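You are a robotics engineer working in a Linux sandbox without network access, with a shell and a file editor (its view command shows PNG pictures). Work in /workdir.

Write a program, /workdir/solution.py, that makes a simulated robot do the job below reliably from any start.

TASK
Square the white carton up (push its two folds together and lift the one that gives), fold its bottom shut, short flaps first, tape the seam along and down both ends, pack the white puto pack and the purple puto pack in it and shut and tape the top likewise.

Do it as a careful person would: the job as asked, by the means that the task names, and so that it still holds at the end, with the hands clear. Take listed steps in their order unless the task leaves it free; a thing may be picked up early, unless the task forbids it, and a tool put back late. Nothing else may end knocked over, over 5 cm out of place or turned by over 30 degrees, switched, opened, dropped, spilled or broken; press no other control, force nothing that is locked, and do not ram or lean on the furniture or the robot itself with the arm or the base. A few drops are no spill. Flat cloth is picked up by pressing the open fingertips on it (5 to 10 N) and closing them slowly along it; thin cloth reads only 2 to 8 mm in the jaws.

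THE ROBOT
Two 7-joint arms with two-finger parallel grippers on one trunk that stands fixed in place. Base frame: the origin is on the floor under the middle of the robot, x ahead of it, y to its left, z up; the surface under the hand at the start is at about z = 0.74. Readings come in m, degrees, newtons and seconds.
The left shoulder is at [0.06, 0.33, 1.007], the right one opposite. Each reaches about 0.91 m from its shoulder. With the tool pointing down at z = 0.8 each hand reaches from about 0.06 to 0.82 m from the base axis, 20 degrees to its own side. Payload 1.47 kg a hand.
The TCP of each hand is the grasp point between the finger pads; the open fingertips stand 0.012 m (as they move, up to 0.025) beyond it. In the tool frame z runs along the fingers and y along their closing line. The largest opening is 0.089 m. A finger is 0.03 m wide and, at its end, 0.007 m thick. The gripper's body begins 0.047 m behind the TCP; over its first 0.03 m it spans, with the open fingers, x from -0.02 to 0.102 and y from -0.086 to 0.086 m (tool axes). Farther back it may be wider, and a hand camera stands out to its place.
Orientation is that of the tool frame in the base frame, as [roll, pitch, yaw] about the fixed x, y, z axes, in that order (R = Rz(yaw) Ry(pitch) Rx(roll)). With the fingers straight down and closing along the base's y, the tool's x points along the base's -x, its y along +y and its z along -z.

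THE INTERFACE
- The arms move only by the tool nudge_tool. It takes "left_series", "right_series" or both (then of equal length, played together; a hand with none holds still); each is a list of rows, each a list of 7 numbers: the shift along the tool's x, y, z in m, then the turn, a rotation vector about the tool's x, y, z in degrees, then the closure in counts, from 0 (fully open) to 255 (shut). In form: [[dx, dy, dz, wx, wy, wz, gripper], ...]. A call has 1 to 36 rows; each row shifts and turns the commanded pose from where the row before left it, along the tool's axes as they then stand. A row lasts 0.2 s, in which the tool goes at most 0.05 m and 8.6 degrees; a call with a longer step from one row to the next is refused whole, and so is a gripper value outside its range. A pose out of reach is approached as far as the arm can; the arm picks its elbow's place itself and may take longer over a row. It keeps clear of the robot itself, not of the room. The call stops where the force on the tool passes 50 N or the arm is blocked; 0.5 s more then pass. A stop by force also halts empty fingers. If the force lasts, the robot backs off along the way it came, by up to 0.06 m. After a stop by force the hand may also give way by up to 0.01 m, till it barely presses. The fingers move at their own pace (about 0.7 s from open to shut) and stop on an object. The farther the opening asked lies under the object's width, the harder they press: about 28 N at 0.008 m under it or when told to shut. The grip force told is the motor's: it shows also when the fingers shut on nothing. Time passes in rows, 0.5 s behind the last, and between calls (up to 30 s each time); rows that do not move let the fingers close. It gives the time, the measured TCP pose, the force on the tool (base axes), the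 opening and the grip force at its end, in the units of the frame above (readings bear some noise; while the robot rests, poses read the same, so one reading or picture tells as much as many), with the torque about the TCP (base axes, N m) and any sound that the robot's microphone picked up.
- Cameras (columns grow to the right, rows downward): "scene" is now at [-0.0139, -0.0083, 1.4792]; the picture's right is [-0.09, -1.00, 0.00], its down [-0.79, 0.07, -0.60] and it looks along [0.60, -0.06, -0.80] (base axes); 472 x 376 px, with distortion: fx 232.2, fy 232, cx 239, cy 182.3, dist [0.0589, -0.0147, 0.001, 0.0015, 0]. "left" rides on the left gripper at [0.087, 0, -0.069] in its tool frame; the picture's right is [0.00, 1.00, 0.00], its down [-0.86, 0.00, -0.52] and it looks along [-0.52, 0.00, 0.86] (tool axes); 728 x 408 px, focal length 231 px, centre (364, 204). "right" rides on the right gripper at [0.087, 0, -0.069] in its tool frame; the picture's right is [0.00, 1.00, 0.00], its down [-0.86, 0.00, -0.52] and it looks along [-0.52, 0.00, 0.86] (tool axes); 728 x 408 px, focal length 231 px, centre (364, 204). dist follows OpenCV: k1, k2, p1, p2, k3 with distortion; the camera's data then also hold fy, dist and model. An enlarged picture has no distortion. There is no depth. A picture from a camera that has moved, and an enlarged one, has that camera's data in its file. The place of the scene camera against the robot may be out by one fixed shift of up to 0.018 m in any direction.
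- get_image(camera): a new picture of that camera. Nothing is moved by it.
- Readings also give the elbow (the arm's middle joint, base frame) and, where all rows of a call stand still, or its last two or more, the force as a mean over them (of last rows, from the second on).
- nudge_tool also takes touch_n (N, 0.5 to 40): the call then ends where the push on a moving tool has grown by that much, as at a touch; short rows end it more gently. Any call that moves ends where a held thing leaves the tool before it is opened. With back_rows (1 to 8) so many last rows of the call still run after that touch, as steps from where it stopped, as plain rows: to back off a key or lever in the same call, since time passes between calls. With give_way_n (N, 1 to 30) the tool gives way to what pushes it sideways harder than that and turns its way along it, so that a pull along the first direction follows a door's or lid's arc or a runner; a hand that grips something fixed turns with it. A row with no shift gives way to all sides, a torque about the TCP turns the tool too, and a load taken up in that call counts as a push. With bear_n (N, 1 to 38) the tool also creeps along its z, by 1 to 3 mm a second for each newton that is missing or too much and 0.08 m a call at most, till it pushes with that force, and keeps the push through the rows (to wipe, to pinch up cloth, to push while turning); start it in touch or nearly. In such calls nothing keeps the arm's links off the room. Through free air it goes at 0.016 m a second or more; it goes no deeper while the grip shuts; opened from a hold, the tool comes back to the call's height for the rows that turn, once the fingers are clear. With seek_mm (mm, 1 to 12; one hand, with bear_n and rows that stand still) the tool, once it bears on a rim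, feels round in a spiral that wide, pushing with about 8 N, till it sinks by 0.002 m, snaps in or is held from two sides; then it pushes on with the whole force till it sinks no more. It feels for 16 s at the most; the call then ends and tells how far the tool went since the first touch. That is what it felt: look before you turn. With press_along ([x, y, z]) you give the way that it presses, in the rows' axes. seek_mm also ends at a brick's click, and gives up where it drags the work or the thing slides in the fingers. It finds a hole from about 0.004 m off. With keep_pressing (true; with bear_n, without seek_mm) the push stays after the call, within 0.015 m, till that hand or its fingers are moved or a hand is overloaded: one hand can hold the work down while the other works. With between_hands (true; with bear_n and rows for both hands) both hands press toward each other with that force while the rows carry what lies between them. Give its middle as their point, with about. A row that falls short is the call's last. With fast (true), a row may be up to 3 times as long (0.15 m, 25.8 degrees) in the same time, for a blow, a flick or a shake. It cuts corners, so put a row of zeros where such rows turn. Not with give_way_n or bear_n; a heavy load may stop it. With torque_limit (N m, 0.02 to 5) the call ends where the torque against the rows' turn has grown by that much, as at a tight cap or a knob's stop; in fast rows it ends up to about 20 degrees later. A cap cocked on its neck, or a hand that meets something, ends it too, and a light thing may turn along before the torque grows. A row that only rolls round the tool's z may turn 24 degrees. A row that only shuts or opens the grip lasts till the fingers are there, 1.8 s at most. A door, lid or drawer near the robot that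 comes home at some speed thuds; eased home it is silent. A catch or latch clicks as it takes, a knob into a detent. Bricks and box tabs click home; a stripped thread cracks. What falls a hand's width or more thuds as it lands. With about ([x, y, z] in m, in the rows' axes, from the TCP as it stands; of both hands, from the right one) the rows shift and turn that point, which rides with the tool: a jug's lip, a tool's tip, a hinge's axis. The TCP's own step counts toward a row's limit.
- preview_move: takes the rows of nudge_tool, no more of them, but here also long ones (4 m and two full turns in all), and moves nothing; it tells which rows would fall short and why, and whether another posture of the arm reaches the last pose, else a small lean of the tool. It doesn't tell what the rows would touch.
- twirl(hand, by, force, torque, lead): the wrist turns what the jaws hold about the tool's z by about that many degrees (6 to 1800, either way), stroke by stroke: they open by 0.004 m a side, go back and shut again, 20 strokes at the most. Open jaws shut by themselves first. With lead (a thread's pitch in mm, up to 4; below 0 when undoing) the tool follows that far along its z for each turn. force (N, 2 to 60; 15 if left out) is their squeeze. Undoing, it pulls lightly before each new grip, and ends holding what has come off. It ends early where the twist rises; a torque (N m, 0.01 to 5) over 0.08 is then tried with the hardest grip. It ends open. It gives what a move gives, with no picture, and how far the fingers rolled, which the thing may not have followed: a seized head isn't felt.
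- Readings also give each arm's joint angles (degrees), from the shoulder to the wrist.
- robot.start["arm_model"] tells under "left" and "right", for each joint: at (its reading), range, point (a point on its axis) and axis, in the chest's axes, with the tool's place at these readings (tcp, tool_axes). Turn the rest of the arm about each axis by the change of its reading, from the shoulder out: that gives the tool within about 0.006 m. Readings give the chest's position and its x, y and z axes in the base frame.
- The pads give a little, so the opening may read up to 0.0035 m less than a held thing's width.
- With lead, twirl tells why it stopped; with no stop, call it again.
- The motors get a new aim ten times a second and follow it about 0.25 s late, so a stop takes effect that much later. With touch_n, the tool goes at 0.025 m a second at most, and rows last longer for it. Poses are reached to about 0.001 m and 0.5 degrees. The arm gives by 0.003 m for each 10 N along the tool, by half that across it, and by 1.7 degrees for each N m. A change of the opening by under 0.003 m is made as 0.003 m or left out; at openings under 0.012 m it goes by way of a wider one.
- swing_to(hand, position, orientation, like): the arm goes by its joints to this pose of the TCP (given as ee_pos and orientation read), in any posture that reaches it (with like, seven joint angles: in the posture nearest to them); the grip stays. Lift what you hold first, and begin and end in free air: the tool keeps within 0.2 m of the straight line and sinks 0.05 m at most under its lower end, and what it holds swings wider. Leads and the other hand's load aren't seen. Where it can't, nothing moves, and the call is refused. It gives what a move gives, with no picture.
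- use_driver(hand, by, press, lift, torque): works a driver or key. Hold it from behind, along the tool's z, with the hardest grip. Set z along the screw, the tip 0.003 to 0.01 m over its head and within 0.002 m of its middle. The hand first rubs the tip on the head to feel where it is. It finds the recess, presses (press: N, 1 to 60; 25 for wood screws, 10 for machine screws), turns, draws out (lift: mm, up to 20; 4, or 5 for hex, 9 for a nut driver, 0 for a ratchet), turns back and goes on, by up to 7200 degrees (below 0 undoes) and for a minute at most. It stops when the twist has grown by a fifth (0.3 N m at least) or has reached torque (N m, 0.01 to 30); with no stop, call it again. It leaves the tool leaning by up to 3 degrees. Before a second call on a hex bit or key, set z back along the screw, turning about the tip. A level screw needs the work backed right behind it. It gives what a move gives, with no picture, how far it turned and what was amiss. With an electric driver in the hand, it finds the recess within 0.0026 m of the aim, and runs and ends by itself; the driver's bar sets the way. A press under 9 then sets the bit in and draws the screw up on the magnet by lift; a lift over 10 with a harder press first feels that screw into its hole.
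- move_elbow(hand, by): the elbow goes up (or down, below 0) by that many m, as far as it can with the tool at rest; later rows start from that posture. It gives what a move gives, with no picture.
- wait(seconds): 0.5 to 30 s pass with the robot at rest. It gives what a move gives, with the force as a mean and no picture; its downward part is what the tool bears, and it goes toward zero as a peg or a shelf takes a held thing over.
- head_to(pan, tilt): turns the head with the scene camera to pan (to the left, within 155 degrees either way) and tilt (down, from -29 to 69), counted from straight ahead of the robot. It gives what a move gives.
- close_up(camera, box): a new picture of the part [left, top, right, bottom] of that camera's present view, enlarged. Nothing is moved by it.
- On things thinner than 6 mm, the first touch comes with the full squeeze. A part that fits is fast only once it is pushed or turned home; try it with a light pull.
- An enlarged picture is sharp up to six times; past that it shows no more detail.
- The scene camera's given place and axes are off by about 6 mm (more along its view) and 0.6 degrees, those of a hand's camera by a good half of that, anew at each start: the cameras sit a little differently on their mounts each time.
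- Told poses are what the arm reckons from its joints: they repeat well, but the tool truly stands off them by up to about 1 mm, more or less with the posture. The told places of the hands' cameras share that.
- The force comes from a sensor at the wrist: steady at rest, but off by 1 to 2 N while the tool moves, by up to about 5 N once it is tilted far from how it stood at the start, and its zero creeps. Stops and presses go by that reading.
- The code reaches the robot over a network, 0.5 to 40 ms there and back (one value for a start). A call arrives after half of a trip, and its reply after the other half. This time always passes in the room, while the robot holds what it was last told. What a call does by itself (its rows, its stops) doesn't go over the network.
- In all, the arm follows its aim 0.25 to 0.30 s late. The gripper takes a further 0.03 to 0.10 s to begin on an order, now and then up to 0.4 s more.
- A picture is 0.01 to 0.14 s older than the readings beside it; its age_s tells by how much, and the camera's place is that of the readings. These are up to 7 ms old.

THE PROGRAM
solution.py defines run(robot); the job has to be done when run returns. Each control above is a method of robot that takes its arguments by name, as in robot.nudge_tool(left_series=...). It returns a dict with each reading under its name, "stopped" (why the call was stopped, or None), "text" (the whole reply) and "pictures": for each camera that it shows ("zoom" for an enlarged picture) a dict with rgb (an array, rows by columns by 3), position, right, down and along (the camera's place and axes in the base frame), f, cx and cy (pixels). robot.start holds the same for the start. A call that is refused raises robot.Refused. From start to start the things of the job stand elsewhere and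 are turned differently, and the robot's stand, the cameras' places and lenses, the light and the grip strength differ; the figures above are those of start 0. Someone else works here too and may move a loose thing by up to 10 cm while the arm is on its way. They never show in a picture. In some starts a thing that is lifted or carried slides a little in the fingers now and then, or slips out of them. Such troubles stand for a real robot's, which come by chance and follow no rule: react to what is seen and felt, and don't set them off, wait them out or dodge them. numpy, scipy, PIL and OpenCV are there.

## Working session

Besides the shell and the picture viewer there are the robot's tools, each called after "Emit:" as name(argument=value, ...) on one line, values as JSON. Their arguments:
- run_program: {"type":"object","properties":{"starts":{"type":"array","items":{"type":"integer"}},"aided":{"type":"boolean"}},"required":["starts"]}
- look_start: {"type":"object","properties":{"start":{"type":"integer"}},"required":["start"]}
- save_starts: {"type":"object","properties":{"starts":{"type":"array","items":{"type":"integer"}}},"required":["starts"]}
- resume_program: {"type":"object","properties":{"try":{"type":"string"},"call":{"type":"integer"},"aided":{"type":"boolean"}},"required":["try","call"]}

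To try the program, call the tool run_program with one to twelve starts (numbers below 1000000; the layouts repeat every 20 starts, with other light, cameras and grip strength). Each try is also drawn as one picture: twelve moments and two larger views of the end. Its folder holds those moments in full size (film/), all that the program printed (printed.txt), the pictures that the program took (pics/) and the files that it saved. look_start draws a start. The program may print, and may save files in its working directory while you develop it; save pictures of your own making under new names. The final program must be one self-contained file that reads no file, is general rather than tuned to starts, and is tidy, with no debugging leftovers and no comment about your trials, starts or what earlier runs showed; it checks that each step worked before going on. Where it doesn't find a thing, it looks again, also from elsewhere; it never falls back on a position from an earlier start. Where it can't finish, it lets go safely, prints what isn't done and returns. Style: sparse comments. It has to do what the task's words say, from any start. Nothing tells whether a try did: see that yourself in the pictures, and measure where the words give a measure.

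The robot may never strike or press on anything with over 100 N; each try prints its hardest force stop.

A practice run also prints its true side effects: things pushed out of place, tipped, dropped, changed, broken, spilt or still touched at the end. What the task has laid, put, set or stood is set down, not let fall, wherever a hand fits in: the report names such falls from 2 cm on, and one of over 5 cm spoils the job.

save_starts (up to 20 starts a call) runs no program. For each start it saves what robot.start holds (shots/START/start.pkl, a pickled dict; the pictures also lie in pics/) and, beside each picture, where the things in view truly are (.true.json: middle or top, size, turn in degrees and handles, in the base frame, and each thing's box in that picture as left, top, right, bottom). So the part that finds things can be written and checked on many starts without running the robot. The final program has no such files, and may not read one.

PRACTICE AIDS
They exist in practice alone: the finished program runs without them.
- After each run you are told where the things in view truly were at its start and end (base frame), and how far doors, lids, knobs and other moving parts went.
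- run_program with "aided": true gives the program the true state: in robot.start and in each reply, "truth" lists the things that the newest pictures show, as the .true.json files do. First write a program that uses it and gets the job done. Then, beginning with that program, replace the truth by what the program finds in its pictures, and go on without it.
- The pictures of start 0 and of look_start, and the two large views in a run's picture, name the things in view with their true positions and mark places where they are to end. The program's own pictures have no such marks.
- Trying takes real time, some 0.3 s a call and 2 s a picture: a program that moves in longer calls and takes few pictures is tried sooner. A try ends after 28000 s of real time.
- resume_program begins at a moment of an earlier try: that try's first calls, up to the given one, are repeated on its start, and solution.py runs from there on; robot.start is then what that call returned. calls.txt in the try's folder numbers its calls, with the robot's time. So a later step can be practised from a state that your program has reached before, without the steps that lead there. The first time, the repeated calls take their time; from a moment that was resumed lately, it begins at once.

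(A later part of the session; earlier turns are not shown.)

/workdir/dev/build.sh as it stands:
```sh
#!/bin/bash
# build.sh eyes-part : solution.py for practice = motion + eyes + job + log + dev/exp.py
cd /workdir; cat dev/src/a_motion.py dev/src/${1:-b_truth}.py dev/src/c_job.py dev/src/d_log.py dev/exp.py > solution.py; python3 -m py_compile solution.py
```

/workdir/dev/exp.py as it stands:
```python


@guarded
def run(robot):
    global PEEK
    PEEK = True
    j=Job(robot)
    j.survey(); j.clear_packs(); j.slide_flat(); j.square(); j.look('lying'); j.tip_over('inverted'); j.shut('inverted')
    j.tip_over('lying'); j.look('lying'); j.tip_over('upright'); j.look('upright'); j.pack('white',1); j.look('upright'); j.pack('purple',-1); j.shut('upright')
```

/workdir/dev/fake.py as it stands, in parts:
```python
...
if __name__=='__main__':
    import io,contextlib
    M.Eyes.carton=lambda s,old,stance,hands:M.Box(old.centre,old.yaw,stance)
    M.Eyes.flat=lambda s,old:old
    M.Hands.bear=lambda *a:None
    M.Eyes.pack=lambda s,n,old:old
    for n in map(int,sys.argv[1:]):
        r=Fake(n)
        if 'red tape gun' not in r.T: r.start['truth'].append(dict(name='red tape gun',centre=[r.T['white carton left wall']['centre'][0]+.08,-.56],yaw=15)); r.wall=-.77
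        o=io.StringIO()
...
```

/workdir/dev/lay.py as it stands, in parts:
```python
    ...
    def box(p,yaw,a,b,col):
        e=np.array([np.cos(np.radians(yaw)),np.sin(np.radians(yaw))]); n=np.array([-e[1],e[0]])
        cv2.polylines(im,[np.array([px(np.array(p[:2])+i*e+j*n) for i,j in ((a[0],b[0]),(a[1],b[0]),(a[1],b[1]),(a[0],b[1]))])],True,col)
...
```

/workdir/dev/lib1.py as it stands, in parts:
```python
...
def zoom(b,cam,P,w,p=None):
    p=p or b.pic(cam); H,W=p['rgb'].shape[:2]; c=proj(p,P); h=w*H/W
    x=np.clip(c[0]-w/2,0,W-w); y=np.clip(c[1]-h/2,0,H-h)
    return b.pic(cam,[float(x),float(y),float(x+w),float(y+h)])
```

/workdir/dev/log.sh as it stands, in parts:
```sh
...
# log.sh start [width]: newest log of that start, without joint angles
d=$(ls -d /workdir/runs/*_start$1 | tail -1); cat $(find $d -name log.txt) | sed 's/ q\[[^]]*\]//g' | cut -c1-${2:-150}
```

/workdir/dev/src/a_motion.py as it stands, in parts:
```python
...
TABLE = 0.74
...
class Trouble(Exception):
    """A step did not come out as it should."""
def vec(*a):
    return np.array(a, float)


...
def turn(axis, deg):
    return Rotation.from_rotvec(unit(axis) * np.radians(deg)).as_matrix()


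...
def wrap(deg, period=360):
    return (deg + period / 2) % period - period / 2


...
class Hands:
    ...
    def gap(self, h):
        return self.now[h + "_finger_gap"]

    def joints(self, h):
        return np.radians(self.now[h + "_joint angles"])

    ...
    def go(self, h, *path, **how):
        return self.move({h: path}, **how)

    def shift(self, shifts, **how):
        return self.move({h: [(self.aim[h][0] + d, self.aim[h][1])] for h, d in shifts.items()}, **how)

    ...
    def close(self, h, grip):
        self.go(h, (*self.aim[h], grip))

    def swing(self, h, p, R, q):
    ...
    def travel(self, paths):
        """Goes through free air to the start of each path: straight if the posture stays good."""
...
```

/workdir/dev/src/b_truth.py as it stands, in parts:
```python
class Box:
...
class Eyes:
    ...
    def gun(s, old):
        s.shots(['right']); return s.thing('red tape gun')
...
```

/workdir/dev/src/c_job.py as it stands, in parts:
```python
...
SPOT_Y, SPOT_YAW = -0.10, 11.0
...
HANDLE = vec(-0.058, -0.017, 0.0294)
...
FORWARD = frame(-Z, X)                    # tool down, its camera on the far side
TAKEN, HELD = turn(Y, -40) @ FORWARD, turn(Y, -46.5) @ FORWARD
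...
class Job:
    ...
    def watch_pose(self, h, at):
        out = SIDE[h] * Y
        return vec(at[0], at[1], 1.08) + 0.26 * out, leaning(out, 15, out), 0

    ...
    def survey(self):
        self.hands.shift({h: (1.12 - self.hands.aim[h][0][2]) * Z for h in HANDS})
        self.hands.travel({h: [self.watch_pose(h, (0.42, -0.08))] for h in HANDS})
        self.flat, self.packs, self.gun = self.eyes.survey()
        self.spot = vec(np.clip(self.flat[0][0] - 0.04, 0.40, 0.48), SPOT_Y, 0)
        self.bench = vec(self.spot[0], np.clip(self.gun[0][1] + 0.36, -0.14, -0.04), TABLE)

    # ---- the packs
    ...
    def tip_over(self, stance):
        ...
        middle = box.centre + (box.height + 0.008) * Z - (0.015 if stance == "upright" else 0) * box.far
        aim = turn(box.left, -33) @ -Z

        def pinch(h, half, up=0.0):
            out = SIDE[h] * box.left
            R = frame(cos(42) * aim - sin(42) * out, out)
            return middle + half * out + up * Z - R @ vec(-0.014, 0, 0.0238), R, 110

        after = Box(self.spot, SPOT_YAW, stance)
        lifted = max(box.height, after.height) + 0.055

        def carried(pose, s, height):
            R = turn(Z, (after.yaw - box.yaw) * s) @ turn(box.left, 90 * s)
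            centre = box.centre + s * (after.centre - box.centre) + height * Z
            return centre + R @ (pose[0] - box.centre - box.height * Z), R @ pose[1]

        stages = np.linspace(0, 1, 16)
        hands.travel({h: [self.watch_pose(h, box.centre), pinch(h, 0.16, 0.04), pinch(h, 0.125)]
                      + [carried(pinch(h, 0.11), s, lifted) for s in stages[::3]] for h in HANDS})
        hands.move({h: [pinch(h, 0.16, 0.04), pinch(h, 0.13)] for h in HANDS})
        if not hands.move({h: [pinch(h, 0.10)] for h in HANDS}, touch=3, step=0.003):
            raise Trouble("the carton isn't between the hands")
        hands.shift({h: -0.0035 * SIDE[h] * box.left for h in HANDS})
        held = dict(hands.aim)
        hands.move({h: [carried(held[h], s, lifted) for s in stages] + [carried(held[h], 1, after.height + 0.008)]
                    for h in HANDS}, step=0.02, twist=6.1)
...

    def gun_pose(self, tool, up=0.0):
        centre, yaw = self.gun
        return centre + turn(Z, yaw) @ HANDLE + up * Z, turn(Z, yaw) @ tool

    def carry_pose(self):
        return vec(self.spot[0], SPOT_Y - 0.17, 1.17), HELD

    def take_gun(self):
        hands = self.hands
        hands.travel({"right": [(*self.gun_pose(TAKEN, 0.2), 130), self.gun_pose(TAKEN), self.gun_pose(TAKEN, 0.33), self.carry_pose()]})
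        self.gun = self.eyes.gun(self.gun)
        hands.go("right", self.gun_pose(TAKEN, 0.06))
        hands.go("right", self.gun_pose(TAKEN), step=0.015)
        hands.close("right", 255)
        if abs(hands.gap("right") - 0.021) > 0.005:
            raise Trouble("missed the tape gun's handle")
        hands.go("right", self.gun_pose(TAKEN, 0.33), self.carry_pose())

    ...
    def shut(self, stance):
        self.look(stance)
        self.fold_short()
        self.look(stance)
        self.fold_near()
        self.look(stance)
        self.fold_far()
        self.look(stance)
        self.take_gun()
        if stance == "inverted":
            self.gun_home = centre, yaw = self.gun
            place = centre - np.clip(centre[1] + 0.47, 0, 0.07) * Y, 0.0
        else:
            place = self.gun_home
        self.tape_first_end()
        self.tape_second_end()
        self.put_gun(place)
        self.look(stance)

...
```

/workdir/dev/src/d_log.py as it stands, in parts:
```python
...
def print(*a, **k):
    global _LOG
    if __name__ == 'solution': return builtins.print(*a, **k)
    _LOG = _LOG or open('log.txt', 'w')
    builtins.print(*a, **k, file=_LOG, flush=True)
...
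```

```bash
cd /workdir; python3 - <<'E'
import re
s=open('dev/src/c_job.py').read()
def sub(name,new):
    global s
    m=re.search(r'    def '+name+r'\(.*?(?=\n    def |\n    # ----|\Z)',s,re.S); s=s[:m.start()]+new.strip('\n')+'\n'+s[m.end():]
s=s.replace("""        self.bench = vec(self.spot[0], np.clip(self.gun[0][1] + 0.36, -0.14, -0.04), TABLE)
""","""        self.bench = vec(self.spot[0], -0.12, TABLE)
        (x, y, _), yaw = self.gun
        self.stand = vec(np.clip(x, 0.49, 0.58), min(y, max(y - 0.1, -0.51)), TABLE), np.clip(yaw, 10, 20)
""")
s=s.replace("after = Box(self.spot, SPOT_YAW, stance)",'after = Box(self.spot, 3.0 if stance == "lying" else SPOT_YAW, stance)')
s=s.replace("[self.watch_pose(h, box.centre), pinch(h, 0.16, 0.04)","[pinch(h, 0.2, 0.2), pinch(h, 0.16, 0.04)")
sub('gun_pose','''
    def gun_pose(self, tool, up=0.0, place=None):
        centre, yaw = place or self.gun
        return centre + turn(Z, yaw) @ HANDLE + up * Z, turn(Z, yaw) @ tool
''')
sub('take_gun','''
    def grip_gun(self, tool, *onward):
        hands = self.hands
        hands.travel({"right": [(*self.gun_pose(tool, 0.2), 130), self.gun_pose(tool), *onward]})
        self.gun = self.eyes.gun(self.gun)
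        hands.go("right", self.gun_pose(tool, 0.06))
        hands.go("right", self.gun_pose(tool), step=0.015)
        hands.close("right", 255)
        if abs(hands.gap("right") - 0.021) > 0.005:
            raise Trouble("missed the tape gun's handle")

    def leave_gun(self):
        hands = self.hands
        hands.close("right", 130)
        hands.shift({"right": -0.05 * hands.aim["right"][1][:, 2] + 0.01 * Z}, step=0.015)
        hands.shift({"right": 0.2 * Z})

    def slide_gun(self, place):
        """Slides the gun over the table by its handle. Returns where it lay."""
        if np.linalg.norm(place[0] - self.gun[0]) < 0.015 and abs(wrap(place[1] - self.gun[1])) < 8:
            return self.gun
        self.grip_gun(FORWARD, self.gun_pose(FORWARD, 0, place))
        self.hands.go("right", self.gun_pose(FORWARD, 0.001, place), step=0.012, twist=3)
        self.leave_gun()
        lay, self.gun = self.gun, place
        return lay

    def take_gun(self):
        self.grip_gun(TAKEN, self.gun_pose(TAKEN, 0.3), self.carry_pose())
        self.hands.go("right", self.gun_pose(TAKEN, 0.3), self.carry_pose())
        self.carrying = self.hands.joints("right")
''')
sub('put_gun','''
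    def put_gun(self):
        hands, self.gun = self.hands, self.stand
        hands.swing("right", *self.carry_pose(), self.carrying)
        hands.go("right", self.gun_pose(TAKEN, 0.3), self.gun_pose(HELD, 0.06), self.gun_pose(HELD, 0.012))
        hands.go("right", self.gun_pose(HELD, -0.004), touch=3, step=0.002)
        self.leave_gun()
''')
s=s.replace("""        if stance == "inverted":
            self.gun_home = centre, yaw = self.gun
            place = centre - np.clip(centre[1] + 0.47, 0, 0.07) * Y, 0.0
        else:
            place = self.gun_home
""","").replace("self.put_gun(place)","self.put_gun()")
open('dev/src/c_job.py','w').write(s)
f=open('dev/fake.py').read()
f=f.replace("    M.Eyes.pack=","    M.Eyes.gun=lambda s,old:old\n    M.Eyes.pack=").replace("j.survey(); j.clear","j.survey(); home=j.slide_gun(j.stand); j.clear").replace("j.shut('upright')","j.shut('upright'); j.slide_gun(home)")
f=f.replace("""centre=[r.T['white carton left wall']['centre'][0]+.08,-.56],yaw=15)); r.wall=-.77""","""centre=G[n][:2],yaw=G[n][2])); r.wall=G[n][1]-.21""").replace("    import io,contextlib","    import io,contextlib\n    G={1:(.56,-.49,2),3:(.36,-.40,0),5:(.45,-.57,15),12:(.48,-.55,20),15:(.55,-.50,12)}")
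open('dev/fake.py','w').write(f)
e=open('dev/exp.py').read()
e=e.replace("j.survey(); j.clear","j.survey(); home=j.slide_gun(j.stand); j.clear").replace("j.shut('upright')","j.shut('upright'); j.slide_gun(home)")
open('dev/exp.py','w').write(e)
E
dev/build.sh; export OMP_NUM_THREADS=1; time (python3 dev/fake.py 14 2 3 13 8 1 4 5 7 10 & python3 dev/fake.py 9 6 0 17 19 11 12 15 16 18; wait)
```

```text
9 574s 20 swings  []
14 583s 21 swings  [('arms', 0.011, 'up', 'fore', 'tape_second_end:656')]
6 572s 22 swings  [('clr', 0.013, 'hand-wall', 'right', 'grip_gun:567'), ('clr', 0.004, 'hand-wall', 'right', 'leave_gun:579'), ('clr', 0.004, 'hand-wall', 'right', 'look:346'), ('clr', 0.014, 'hand-wall', 'right', 'take_gun:593'), ('clr', 0.01, 'hand-wall', 'right', 'put_gun:599')]
2 556s 21 swings  [('arms', 0.011, 'up', 'fore', 'tape_second_end:656')]
0 575s 20 swings  [('clr', -0.003, 'hand-wall', 'right', 'leave_gun:579'), ('clr', -0.003, 'hand-wall', 'right', 'look:346'), ('clr', 0.009, 'hand-wall', 'right', 'put_gun:600')]
3 577s 24 swings  [('clr', 0.007, 'hand-wall', 'right', 'grip_gun:567'), ('clr', -0.002, 'hand-wall', 'right', 'leave_gun:578'), ('clr', -0.002, 'hand-wall', 'right', 'look:346'), ('clr', 0.008, 'hand-wall', 'right', 'take_gun:593'), ('arms', 0.011, 'up', 'fore', 'tape_second_end:656'), ('clr', 0.004, 'hand-wall', 'right', 'put_gun:600')]
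17 550s 21 swings  []
13 573s 21 swings  [('clr', -0.007, 'hand-wall', 'right', 'grip_gun:567'), ('clr', -0.021, 'hand-wall', 'right', 'leave_gun:579'), ('clr', -0.021, 'hand-wall', 'right', 'look:346'), ('clr', -0.007, 'hand-wall', 'right', 'take_gun:593'), ('arms', 0.011, 'up', 'wr', 'tape_second_end:656'), ('clr', -0.012, 'hand-wall', 'right', 'put_gun:599')]
19 570s 21 swings  []
8 574s 22 swings  []
11 560s 24 swings  [('arms', 0.011, 'up', 'fore', 'tape_second_end:656')]
1 572s 22 swings  []
12 558s 23 swings  [('arms', 0.011, 'up', 'fore', 'tape_second_end:656')]
4 568s 21 swings  [('clr', -0.004, 'hand-wall', 'right', 'grip_gun:571'), ('clr', -0.024, 'hand-wall', 'right', 'leave_gun:578'), ('clr', -0.024, 'hand-wall', 'right', 'look:346'), ('clr', -0.004, 'hand-wall', 'right', 'take_gun:593'), ('clr', -0.011, 'hand-wall', 'right', 'put_gun:600')]
15 550s 22 swings  []
5 588s 25 swings  [('arms', 0.011, 'up', 'fore', 'tape_second_end:656')]
7 567s 19 swings  []
16 568s 21 swings  []
18 549s 22 swings  []
10 573s 22 swings  [('clr', 0.008, 'hand-wall', 'right', 'grip_gun:571'), ('clr', -0.002, 'hand-wall', 'right', 'leave_gun:578'), ('clr', -0.002, 'hand-wall', 'right', 'look:346'), ('clr', 0.008, 'hand-wall', 'right', 'take_gun:593'), ('clr', 0.004, 'hand-wall', 'right', 'put_gun:600')]
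real	2m34.898s
user	5m3.914s
sys	0m1.926s
```

```bash
cd /workdir; sed -i 's/self.stand = vec(np.clip(x, 0.49, 0.58), min(y, max(y - 0.1, -0.51)), TABLE), np.clip(yaw, 10, 20)/self.stand = vec(np.clip(x, 0.49, 0.56), min(y, max(y - 0.07, -0.5)), TABLE), 5.0/' dev/src/c_job.py; dev/build.sh; export OMP_NUM_THREADS=1; time (python3 dev/fake.py 3 13 & python3 dev/fake.py 4 9; wait)
```

```text
4 568s 21 swings  []
3 573s 23 swings  [('arms', 0.011, 'up', 'fore', 'tape_second_end:656')]
9 573s 20 swings  []
13 570s 21 swings  [('arms', 0.011, 'up', 'fore', 'tape_second_end:656')]
real	0m32.800s
user	1m2.182s
sys	0m0.436s
```

Emit:
run_program(starts=[6,14,3], aided=true)

```text
start 6: the program ran to its end; ended at 303 s after 177 calls; force stops 0; side effects: cake carton back bottom is still touched; tape gun is still touched; picture: runs/049_start6/film.png
truly, at the start (base frame, m): white carton middle [0.516, -0.015, 0.741], turned -90.0 degrees; white puto pack middle [0.546, 0.17, 0.762], turned -2.0 degrees; white carton inside top [0.471, -0.015, 0.818], turned -90.0 degrees; purple puto pack middle [0.616, 0.321, 0.762], turned -161.0 degrees; white carton back bottom flap middle [0.428, -0.165, 0.75], turned to 0.0 degrees (shut 90.0, open 0.0); white carton back wall middle [0.516, -0.165, 0.75], turned to 178.0 degrees (shut 90.0, open 0.0); white carton front bottom flap middle [0.428, -0.015, 0.741], turned to 0.0 degrees (shut 90.0, open 0.0); white carton back top flap middle [0.604, -0.165, 0.75], turned to 0.0 degrees (shut 90.0, open 0.0); white carton left bottom flap middle [0.431, 0.02, 0.748], turned to 0.0 degrees (shut 90.0, open 0.0); white carton left wall middle [0.516, 0.02, 0.748], turned to 2.0 degrees (shut 90.0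, open 0.0); white carton front top flap middle [0.604, -0.015, 0.741], turned to 0.0 degrees (shut 90.0, open 0.0); white carton left top flap middle [0.601, 0.02, 0.748], turned to 0.0 degrees (shut 90.0, open 0.0); red tape gun middle [0.54, -0.416, 0.769], turned 10.0 degrees
truly, at the end (base frame, m): white carton middle [0.412, -0.163, 0.865], turned -76.0 degrees; white puto pack middle [0.447, 0.34, 0.762], turned 0.0 degrees; white carton inside top [0.486, -0.144, 0.91], turned -76.0 degrees; purple puto pack middle [0.447, 0.48, 0.762], turned -180.0 degrees; white carton left bottom flap middle [0.468, -0.073, 0.912], turned to 89.6 degrees (shut 90.0, open 0.0); white carton back bottom flap middle [0.524, -0.135, 0.916], turned to 88.5 degrees (shut 90.0, open 0.0); red tape gun middle [0.443, 0.061, 1.034], turned -78.0 degrees; white carton back wall middle [0.56, -0.126, 0.865], turned to 90.1 degrees (shut 90.0, open 0.0); white carton left wall middle [0.459, -0.036, 0.865], turned to 89.9 degrees (shut 90.0, open 0.0); white carton front bottom flap middle [0.449, -0.154, 0.916], turned to 88.7 degrees (shut 90.0, open 0.0); white carton right bottom flap middle [0.504, -0.216, 0.912], turned to 89.6 degrees (shut 90.0, open 0.0); white carton back top flap middle [0.561, -0.126, 0.777], turned to -1.2 degrees (shut 90.0, open 0.0); white carton left top flap middle [0.459, -0.036, 0.781], turned to -0.0 degrees (shut 90.0, open 0.0); white carton right wall middle [0.513, -0.253, 0.865], turned to 89.9 degrees (shut 90.0, open 0.0); white carton front top flap middle [0.413, -0.162, 0.777], turned to 1.9 degrees (shut 90.0, open 0.0); carton leaflet middle [0.885, -0.09, 0.873], turned -90.0 degrees
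truly, parts that move: white carton back bottom flap turns from 90 (shut) to 0 (open) degrees: 0 at the start, -0.1 to 90.3 on the way, 88.5 at the end; white carton back wall turns from 90 (shut) to 0 (open) degrees: 178 at the start, 45.3 to 178 on the way, 90.1 at the end; white carton front bottom flap turns from 90 (shut) to 0 (open) degrees: 0 at the start, 0 to 90.3 on the way, 88.7 at the end; white carton back top flap turns from 90 (shut) to 0 (open) degrees: 0 at the start, -1.2 to 2.3 on the way, -1.2 at the end; white carton left bottom flap turns from 90 (shut) to 0 (open) degrees: 0 at the start, 0 to 117 on the way, 89.6 at the end; white carton left wall turns from 90 (shut) to 0 (open) degrees: 2 at the start, 2 to 134.7 on the way, 89.9 at the end; white carton front top flap turns from 90 (shut) to 0 (open) degrees: 0 at the start, -0.8 to 1.9 on the way, 1.9 at the end; white carton left top flap turns from 90 (shut) to 0 (open) degrees: 0 at the start, 0 to 0 on the way, -0 at the end
FAILED Trouble('the right arm fell short of its aim') ['shut:675', 'tape_second_end:659', 'go:196', 'w:718', 'move:183']

start 14: the program ran to its end; ended at 316 s after 176 calls; force stops 0; side effects: cake carton back bottom is still touched; tape gun is still touched; picture: runs/049_start14/film.png
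truly, at the start (base frame, m): white puto pack middle [0.502, -0.014, 0.762], turned -31.0 degrees; white carton inside top [0.319, -0.3, 0.818], turned -16.0 degrees; purple puto pack middle [0.389, 0.118, 0.762], turned -1.0 degrees; white carton front top flap middle [0.356, -0.173, 0.741], turned to 0.0 degrees (shut 90.0, open 0.0); white carton back top flap middle [0.5, -0.214, 0.75], turned to 0.0 degrees (shut 90.0, open 0.0); white carton left top flap middle [0.322, -0.166, 0.748], turned to 0.0 degrees (shut 90.0, open 0.0); white carton back bottom flap middle [0.451, -0.383, 0.75], turned to 0.0 degrees (shut 90.0, open 0.0); red tape gun middle [0.384, -0.612, 0.769], turned 16.0 degrees; carton leaflet middle [0.761, -0.111, 0.873], turned -102.0 degrees; white carton front bottom flap middle [0.307, -0.341, 0.741], turned to 0.0 degrees (shut 90.0, open 0.0); white carton left bottom flap middle [0.275, -0.328, 0.748], turned to 0.0 degrees (shut 90.0, open 0.0); white carton back wall middle [0.476, -0.299, 0.75], turned to 178.0 degrees (shut 90.0, open 0.0); white carton left wall middle [0.298, -0.247, 0.748], turned to 2.0 degrees (shut 90.0, open 0.0); steamer cloth middle [0.722, 0.265, 0.767], its own corners [[0.644, 0.318, 0.743], [0.611, 0.214, 0.742], [0.756, 0.194, 0.74], [0.75, 0.403, 0.787]], 25% lying open
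truly, at the end (base frame, m): white carton middle [0.334, -0.141, 0.865], turned -78.0 degrees; white puto pack middle [0.369, 0.341, 0.762], turned 0.0 degrees; white carton inside top [0.409, -0.124, 0.91], turned -78.0 degrees; purple puto pack middle [0.466, 0.475, 0.762], turned -3.0 degrees; white carton back bottom flap middle [0.447, -0.116, 0.917], turned to 87.5 degrees (shut 90.0, open 0.0); white carton left bottom flap middle [0.393, -0.052, 0.912], turned to 89.5 degrees (shut 90.0, open 0.0); red tape gun middle [0.363, 0.094, 1.021], turned -78.0 degrees; white carton back wall middle [0.484, -0.108, 0.865], turned to 90.1 degrees (shut 90.0, open 0.0); white carton front bottom flap middle [0.371, -0.132, 0.917], turned to 87.7 degrees (shut 90.0, open 0.0); white carton left wall middle [0.385, -0.015, 0.865], turned to 89.9 degrees (shut 90.0, open 0.0); white carton right bottom flap middle [0.425, -0.196, 0.912], turned to 89.5 degrees (shut 90.0, open 0.0); white carton back top flap middle [0.483, -0.108, 0.777], turned to 0.6 degrees (shut 90.0, open 0.0); white carton right wall middle [0.433, -0.233, 0.865], turned to 89.9 degrees (shut 90.0, open 0.0); white carton left top flap middle [0.385, -0.015, 0.781], turned to 0.3 degrees (shut 90.0, open 0.0); white carton front top flap middle [0.335, -0.14, 0.777], turned to 1.1 degrees (shut 90.0, open 0.0); carton leaflet middle [0.761, -0.111, 0.873], turned -102.0 degrees
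truly, parts that move: white carton front top flap turns from 90 (shut) to 0 (open) degrees: 0 at the start, -1.3 to 1.3 on the way, 1.1 at the end; white carton back top flap turns from 90 (shut) to 0 (open) degrees: 0 at the start, -0.1 to 2.1 on the way, 0.6 at the end; white carton left top flap turns from 90 (shut) to 0 (open) degrees: 0 at the start, 0 to 0.4 on the way, 0.3 at the end; white carton back bottom flap turns from 90 (shut) to 0 (open) degrees: 0 at the start, -0.5 to 90.3 on the way, 87.5 at the end; white carton front bottom flap turns from 90 (shut) to 0 (open) degrees: 0 at the start, 0 to 90.3 on the way, 87.7 at the end; white carton left bottom flap turns from 90 (shut) to 0 (open) degrees: 0 at the start, 0 to 114.4 on the way, 89.5 at the end; white carton back wall turns from 90 (shut) to 0 (open) degrees: 178 at the start, 45 to 178 on the way, 90.1 at the end; white carton left wall turns from 90 (shut) to 0 (open) degrees: 2 at the start, 2 to 135 on the way, 89.9 at the end
FAILED Trouble('the right arm fell short of its aim') ['shut:675', 'tape_second_end:656', 'go:196', 'w:718', 'move:183']

start 3: the program ran to its end; ended at 254 s after 144 calls; force stops 0; side effects: cake carton back bottom is still touched; cake carton front bottom is still touched; tape gun is still touched; picture: runs/049_start3/film.png
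truly, at the start (base frame, m): white carton middle [0.366, -0.015, 0.741], turned -90.0 degrees; white puto pack middle [0.424, 0.156, 0.762], turned 0.0 degrees; white carton inside top [0.321, -0.015, 0.818], turned -90.0 degrees; purple puto pack middle [0.381, 0.318, 0.762], turned 57.0 degrees; white carton left wall middle [0.366, 0.02, 0.748], turned to 2.0 degrees (shut 90.0, open 0.0); white carton left top flap middle [0.451, 0.02, 0.748], turned to 0.0 degrees (shut 90.0, open 0.0); white carton front top flap middle [0.454, -0.015, 0.741], turned to 0.0 degrees (shut 90.0, open 0.0); white carton left bottom flap middle [0.281, 0.02, 0.748], turned to 0.0 degrees (shut 90.0, open 0.0); white carton front bottom flap middle [0.278, -0.015, 0.741], turned to 0.0 degrees (shut 90.0, open 0.0); white carton back wall middle [0.366, -0.165, 0.75], turned to 178.0 degrees (shut 90.0, open 0.0); white carton back top flap middle [0.454, -0.165, 0.75], turned to 0.0 degrees (shut 90.0, open 0.0); white carton back bottom flap middle [0.278, -0.165, 0.75], turned to 0.0 degrees (shut 90.0, open 0.0); carton leaflet middle [0.735, -0.09, 0.873], turned -90.0 degrees
truly, at the end (base frame, m): white carton middle [0.329, -0.12, 0.865], turned -78.0 degrees; white puto pack middle [0.371, 0.34, 0.762], turned 0.0 degrees; white carton inside top [0.404, -0.104, 0.91], turned -78.0 degrees; purple puto pack middle [0.371, 0.48, 0.762], turned 1.0 degrees; white carton left bottom flap middle [0.389, -0.032, 0.912], turned to 90.0 degrees (shut 90.0, open 0.0); white carton back bottom flap middle [0.442, -0.097, 0.915], turned to 90.3 degrees (shut 90.0, open 0.0); white carton front bottom flap middle [0.366, -0.112, 0.915], turned to 90.3 degrees (shut 90.0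, open 0.0); red tape gun middle [0.459, -0.252, 1.172], turned 0.0 degrees; white carton left wall middle [0.382, 0.005, 0.865], turned to 89.9 degrees (shut 90.0, open 0.0); white carton right bottom flap middle [0.419, -0.176, 0.912], turned to 90.0 degrees (shut 90.0, open 0.0); white carton back wall middle [0.479, -0.089, 0.865], turned to 90.1 degrees (shut 90.0, open 0.0); white carton right wall middle [0.427, -0.214, 0.865], turned to 89.9 degrees (shut 90.0, open 0.0); white carton left top flap middle [0.382, 0.005, 0.781], turned to -0.0 degrees (shut 90.0, open 0.0); white carton back top flap middle [0.478, -0.089, 0.778], turned to 1.9 degrees (shut 90.0, open 0.0); white carton front top flap middle [0.33, -0.12, 0.778], turned to 0.7 degrees (shut 90.0, open 0.0); carton leaflet middle [0.735, -0.09, 0.873], turned -90.0 degrees
truly, parts that move: white carton left wall turns from 90 (shut) to 0 (open) degrees: 2 at the start, 2 to 134.8 on the way, 89.9 at the end; white carton left top flap turns from 90 (shut) to 0 (open) degrees: 0 at the start, 0 to 0 on the way, -0 at the end; white carton front top flap turns from 90 (shut) to 0 (open) degrees: 0 at the start, -1.8 to 1.1 on the way, 0.7 at the end; white carton left bottom flap turns from 90 (shut) to 0 (open) degrees: 0 at the start, 0 to 116.4 on the way, 90 at the end; white carton front bottom flap turns from 90 (shut) to 0 (open) degrees: 0 at the start, 0 to 90.3 on the way, 90.3 at the end; white carton back wall turns from 90 (shut) to 0 (open) degrees: 178 at the start, 45.2 to 178 on the way, 90.1 at the end; white carton back top flap turns from 90 (shut) to 0 (open) degrees: 0 at the start, 0 to 2.5 on the way, 1.9 at the end; white carton back bottom flap turns from 90 (shut) to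 0 (open) degrees: 0 at the start, 0 to 90.3 on the way, 90.3 at the end
FAILED Trouble('the left hand finds nothing to bear on') ['run:707', 'run:745', 'shut:674', 'tape_first_end:622', 'bear:208']
```

```bash
cd /workdir; cat > dev/lg.py <<'E'
import sys,glob,re
# lg.py START PATTERN [n]: compact log lines
d=sorted(glob.glob(f'/workdir/runs/*_start{sys.argv[1]}'))[-1]
L=[re.sub(r' q\[[^]]*\]','',l.rstrip()) for l in open(d+'/log.txt')]
out=[];keep=False
for l in L:
    if re.match(r'\d+ ',l): keep=bool(re.search(sys.argv[2],l))
    if l.startswith(('Traceback','  File','During')) : keep=False
    if keep and l.strip():
        l=re.sub(r'\b0\.(\d)',r'.\1',l).replace('heard: ','').replace('tape_','').replace('_end','').replace(' (right hand)','').replace(' (left hand)','').replace(' lw=90 rw=90','')
        l=re.sub(r'stops so far[^|]*','',l)
        if l.startswith('    ') and out: out[-1]+=' <'+l.strip()+'>'
        else: out.append(l[:int(sys.argv[4]) if len(sys.argv)>4 else 150].rstrip())
print('\n'.join(out[-int(sys.argv[3]) if len(sys.argv)>3 else 0:]))
E
python3 dev/lg.py 6 'tape|slide|fold_near' 80 500; echo; python3 dev/lg.py 14 'tape_second|slide_flat|pack' 50 500 | grep -v "take_pack"; echo;  python3 dev/lg.py 3 'tape'
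```

```text
21 slide_gun:586 r[.483 -.508 .769] F[1.6 0 -.8]
54 slide_flat:403 l[.515 .022 .915] F[.2 -.1 .1] r[.515 -.204 .915] F[.3 .1 .1]
56 slide_flat:404 l[.516 .022 .782] F[.2 -.4 0 ] r[.516 -.205 .782] F[0 .1 .1]
58 slide_flat:407 l[.517 .023 .774] F[.1 .4 .3] row 7: touch
60 slide_flat:407 r[.516 -.205 .776] F[-.2 .4 .6] row 5: touch
60 slide_flat:410 l[.516 .023 .773] F[.8 .8 2.3] r[.516 -.205 .776] F[-1.1 0 3.2]
64 slide_flat:411 l[.475 -.006 .774] F[1.3 .6 2.8] r[.477 -.233 .776] F[1.3 .8 4.1]
65 slide_flat:412 l[.475 -.006 .885] F[0 .3 -.5] r[.476 -.234 .884] F[-.1 .1 .2] <flat [ .48  -.117  .74 ] -89.69029610004117 wanted [ .476 -.12   .74 ] -90.0>
165 fold_near:531 SW r[.371 -.126 1.058] F[-.3 -.1 -.7]
168 fold_near:531 l[.466 .098 1.048] F[-.2 -.1 -.3] r[.371 -.126 1.058] F[-.2 .1 -.4]
170 fold_near:532 l[.507 -.098 .977] F[-.4 .3 0 ] r[.387 -.123 1.024] F[-.3 -.1 -.3]
172 fold_near:533 l[.507 -.098 .917] F[.9 -.5 2.3]
174 fold_near:534 r[.393 -.122 1.014] F[-1.1 -.3 3.3] e[0 -0 3]
176 fold_near:535 r[.43 -.114 1.005] F[-1.3 -.7 5.7] e[-0 0 4] <T fb=29 lb=100 rb=100 bt=2 lw=89 rw=89 [.404, -.118, .865] -78.0 90>
180 fold_near:537 l[.457 .137 1.047] F[0 .4 -.4]
183 fold_near:538 r[.466 -.106 .951] F[-1.3 .9 3.1] e[0 0 3] <T fb=85 lb=89 rb=89 bt=2 lw=89 rw=89 [.404, -.118, .865] -78.0 90>
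189 fold_near:541 r[.438 -.112 .997] F[-.1 -.4 -.4]
190 fold_near:542 r[.438 -.112 1.087] F[0 .1 -.6]
242 first:619 l[.473 -.072 1.057] F[-.1 -.5 -.3]
243 first:620 l[.472 -.071 .999] F[.4 -.2 .2]
245 first:621 l[.473 -.071 .943] F[.1 -.2 6.7] e[1 -0 5]
246 first:622 l[.473 -.071 .942] F[-.2 0 7.6] e[1 -0 7]
246 first:622 l[.473 -.071 .94 ] F[.5 0 8.2] e[1 -0 7]
247 first:622 l[.473 -.071 .939] F[-.8 .9 10.1] e[1 -0 8]
248 first:622 l[.473 -.071 .939] F[-.9 1.4 12 ] e[1 -0 9] <T bb=90 fb=90 lb=90 rb=90 bt=2 [.405, -.12, .865] -78.0 90>
252 first:625 SW r[.518 -.289 1.175] F[-.3 -.3 -4.7]
254 first:626 r[.518 -.28 1.054] F[-.4 -.4 -4.8]
258 first:628 r[.513 -.26 1.054] F[.4 -4.2 -4.8] e[1 -3 1]
260 first:629 r[.513 -.26 1.108] F[.4 -4.1 -5 ] e[1 -3 1] !! rip, rip
262 first:631 r[.513 -.261 1.117] F[0 -3.1 -4 ] e[1 -2 1]
263 first:631 r[.512 -.258 1.124] F[-.2 -1.2 -4.6]
264 first:631 r[.511 -.253 1.129] F[.3 -1.3 -3.4]
265 first:631 r[.508 -.241 1.129] F[-.4 -.6 -2.1]
267 first:632 r[.499 -.199 1.129] F[-.4 -.6 -2.3] e[-0 -1 2] <T bb=89 fb=89 lb=90 rb=90 bt=2 [.405, -.119, .865] -78.0 90>
268 first:634 l[.466 -.041 1.008] F[.3 .1 .1] e[0 0 8] !! snap, rip
271 second:645 l[.541 .201 1.108] F[.6 0 -.5] !! rip
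276 second:646 SW l[.59 .2 1.1 ] F[.5 .1 -.9]
278 second:648 r[.478 -.099 1.133] F[-.4 -.7 .6] !! rip
280 second:648 r[.455 .011 1.116] F[-.2 -.8 2.9] !! rip
283 second:648 r[.431 .121 1.079] F[-.3 -.9 1.6] !! rip, rip
286 second:649 l[.528 -.07 .953] F[.2 0 -.8]
288 second:650 l[.528 -.07 .944] F[.4 .1 .3] row 7: touch
289 second:651 l[.528 -.07 .944] F[-1.1 2.4 10 ] e[0 0 7]
290 second:651 l[.528 -.07 .944] F[.1 2.6 12.7] e[0 0 9]
291 second:653 r[.428 .134 1.08 ] F[-.3 .3 -2.6]
292 second:653 r[.426 .142 1.078] F[-.3 .2 -5.1] e[-1 -0 -2]
293 second:653 r[.426 .148 1.074] F[-.3 .1 -5.1]
294 second:653 r[.425 .151 1.066] F[-.8 1.6 -4.9]
296 second:656 r[.427 .146 1.067] F[-.6 1.3 -5.4]
298 second:656 r[.425 .149 1.059] F[-1.2 6.9 7.3] e[-2 3 8]
299 second:656 r[.424 .148 1.044] F[-2.2 8.2 13 ] e[-2 3 13]
300 second:656 r[.426 .148 1.021] F[-.8 7.3 13.4] e[-1 3 13] <T bb=89 fb=89 lb=90 rb=90 [.412, -.154, .865] -77.0 90>
302 second:659 r[.429 .128 1.04 ] F[-.7 7.7 15.5] e[-2 5 14]
303 second:659 r[.432 .116 1.054] F[-1.8 11 20.4]

35 clear_packs:383 l[.37 .48 .777] F[.2 .5 -.9]
36 clear_packs:384 l[.37 .479 .773] F[.1 .1 -.6] row 4: touch
38 clear_packs:385 l[.37 .479 .772] F[-.2 .2 .1]
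39 clear_packs:386 l[.37 .48 .912] F[-.2 .1 -.1]
50 clear_packs:383 l[.37 .341 .78 ] F[-1 .9 4.2] e[-0 1 3]
50 clear_packs:384 l[.37 .341 .78 ] F[.2 .2 -.7] row 1: touch
52 clear_packs:385 l[.37 .341 .78 ] F[-.2 .2 .2]
54 clear_packs:386 l[.369 .34 .921] F[-.2 .3 0 ]
58 slide_flat:403 l[.32 -.204 .915] F[-.1 .4 .1] r[.489 -.353 .913] F[-.3 .4 0 ]
60 slide_flat:404 l[.32 -.204 .783] F[0 .4 .7] r[.489 -.354 .782] F[-.3 0 .2]
62 slide_flat:407 l[.32 -.204 .774] F[-.4 .3 .8] row 7: touch
63 slide_flat:407 r[.489 -.354 .776] F[-.3 .2 .9] row 5: touch
64 slide_flat:410 l[.32 -.204 .774] F[.2 0 2.7] e[1 -1 2] r[.49 -.354 .776] F[-1.4 -1.3 4.2]
71 slide_flat:411 l[.446 -.017 .774] F[-2.4 .9 4.3] e[-2 0 1] r[.352 -.223 .776] F[-.2 -1 7.5]
73 slide_flat:412 l[.448 -.017 .885] F[-.1 0 .3] r[.351 -.223 .883] F[-.6 .2 .2] <flat [ .389 -.127  .74 ] -89.3806102967819 wanted [ .4  -.12  .74] -90.0>
286 second:645 l[.47 .2 1.107] F[-.2 .1 -.3]
291 second:646 SW l[.519 .2 1.101] F[-.2 -.5 -.2]
293 second:648 r[.402 -.095 1.135] F[0 -1 4.4] e[-1 -1 5] !! rip
296 second:648 r[.381 .014 1.12 ] F[-.7 -.3 4.3] e[-1 -1 5] !! rip
298 second:648 r[.358 .127 1.085] F[-.5 -.4 2.4] e[-1 -1 5] !! rip, rip
301 second:649 l[.456 -.069 .952] F[-.1 -.1 -.1]
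303 second:650 l[.456 -.069 .945] F[-.2 -.2 .8] row 6: touch
304 second:651 l[.456 -.069 .945] F[-1.5 2.8 11.5] e[0 0 7]
305 second:651 l[.456 -.068 .945] F[-1.8 3.4 13.4] e[0 0 8]
306 second:653 r[.356 .141 1.086] F[-.5 .5 -1.6] e[-2 0 6]
307 second:653 r[.354 .149 1.086] F[-.5 -.1 -1.9] e[-2 0 6]
308 second:653 r[.354 .154 1.081] F[-.9 .3 -2.7] e[-1 -0 5]
309 second:653 r[.353 .156 1.072] F[-.7 0 -2.5] e[-2 0 5]
312 second:656 r[.356 .149 1.067] F[-.8 2 -2.3]
313 second:656 r[.354 .151 1.058] F[-2 6.2 12.1] e[-2 2 7] !! rip
314 second:656 r[.354 .151 1.041] F[-3.2 6.9 16.1] e[-2 2 10]
316 second:656 r[.352 .152 1.036] F[-2.4 9.5 17.4] !! right hand out of reach, approached as far as the arm can: row 3 (row 3: the arm would meet the other arm; short by .004 m and .0 degrees)

248 first:619 l[.396 -.073 1.057] F[.2 -.5 0 ]
249 first:620 l[.397 -.071 .998] F[.1 -.2 .2]
250 first:621 l[.398 -.071 .943] F[.3 .8 8.1] e[1 0 5]
251 first:622 l[.398 -.071 .941] F[-.2 .7 8 ] e[2 -0 6]
252 first:622 l[.398 -.071 .939] F[.1 1.1 8.3] e[2 -0 6]
253 first:622 l[.398 -.072 .939] F[-.6 1.6 10.6] e[1 -0 7]
253 first:622 l[.398 -.071 .938] F[-1 1.8 11.2] e[2 -0 8]
254 first:622 l[.398 -.071 .938] F[-1 2.6 12.9] e[2 -0 8]
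```

```bash
cd /workdir; ls runs/049_start6/pics | tail -3; tail -12 runs/049_start6/calls.txt | tr '\n' ';'; python3 -c "
import cv2,glob,numpy as np; im=cv2.imread('runs/049_start6/film.png'); a=im[600:]; z=[cv2.resize(cv2.imread(f),(640,512)) for f in sorted(glob.glob('runs/049_start6/pics/*zoom.png'))[-2:]]; cv2.imwrite('dev/m.png', np.vstack([a,np.hstack(z)]))"
```

```text
184_zoom.png
207_zoom.json
207_zoom.png
166 291.2 s nudge_tool;167 292.2 s nudge_tool;168 293.1 s nudge_tool;169 294.3 s nudge_tool;170 295.4 s nudge_tool;171 296.2 s nudge_tool;172 297.5 s nudge_tool;173 298.9 s nudge_tool;174 300.4 s nudge_tool;175 300.5 s close_up;176 301.8 s nudge_tool;177 302.8 s nudge_tool;
```

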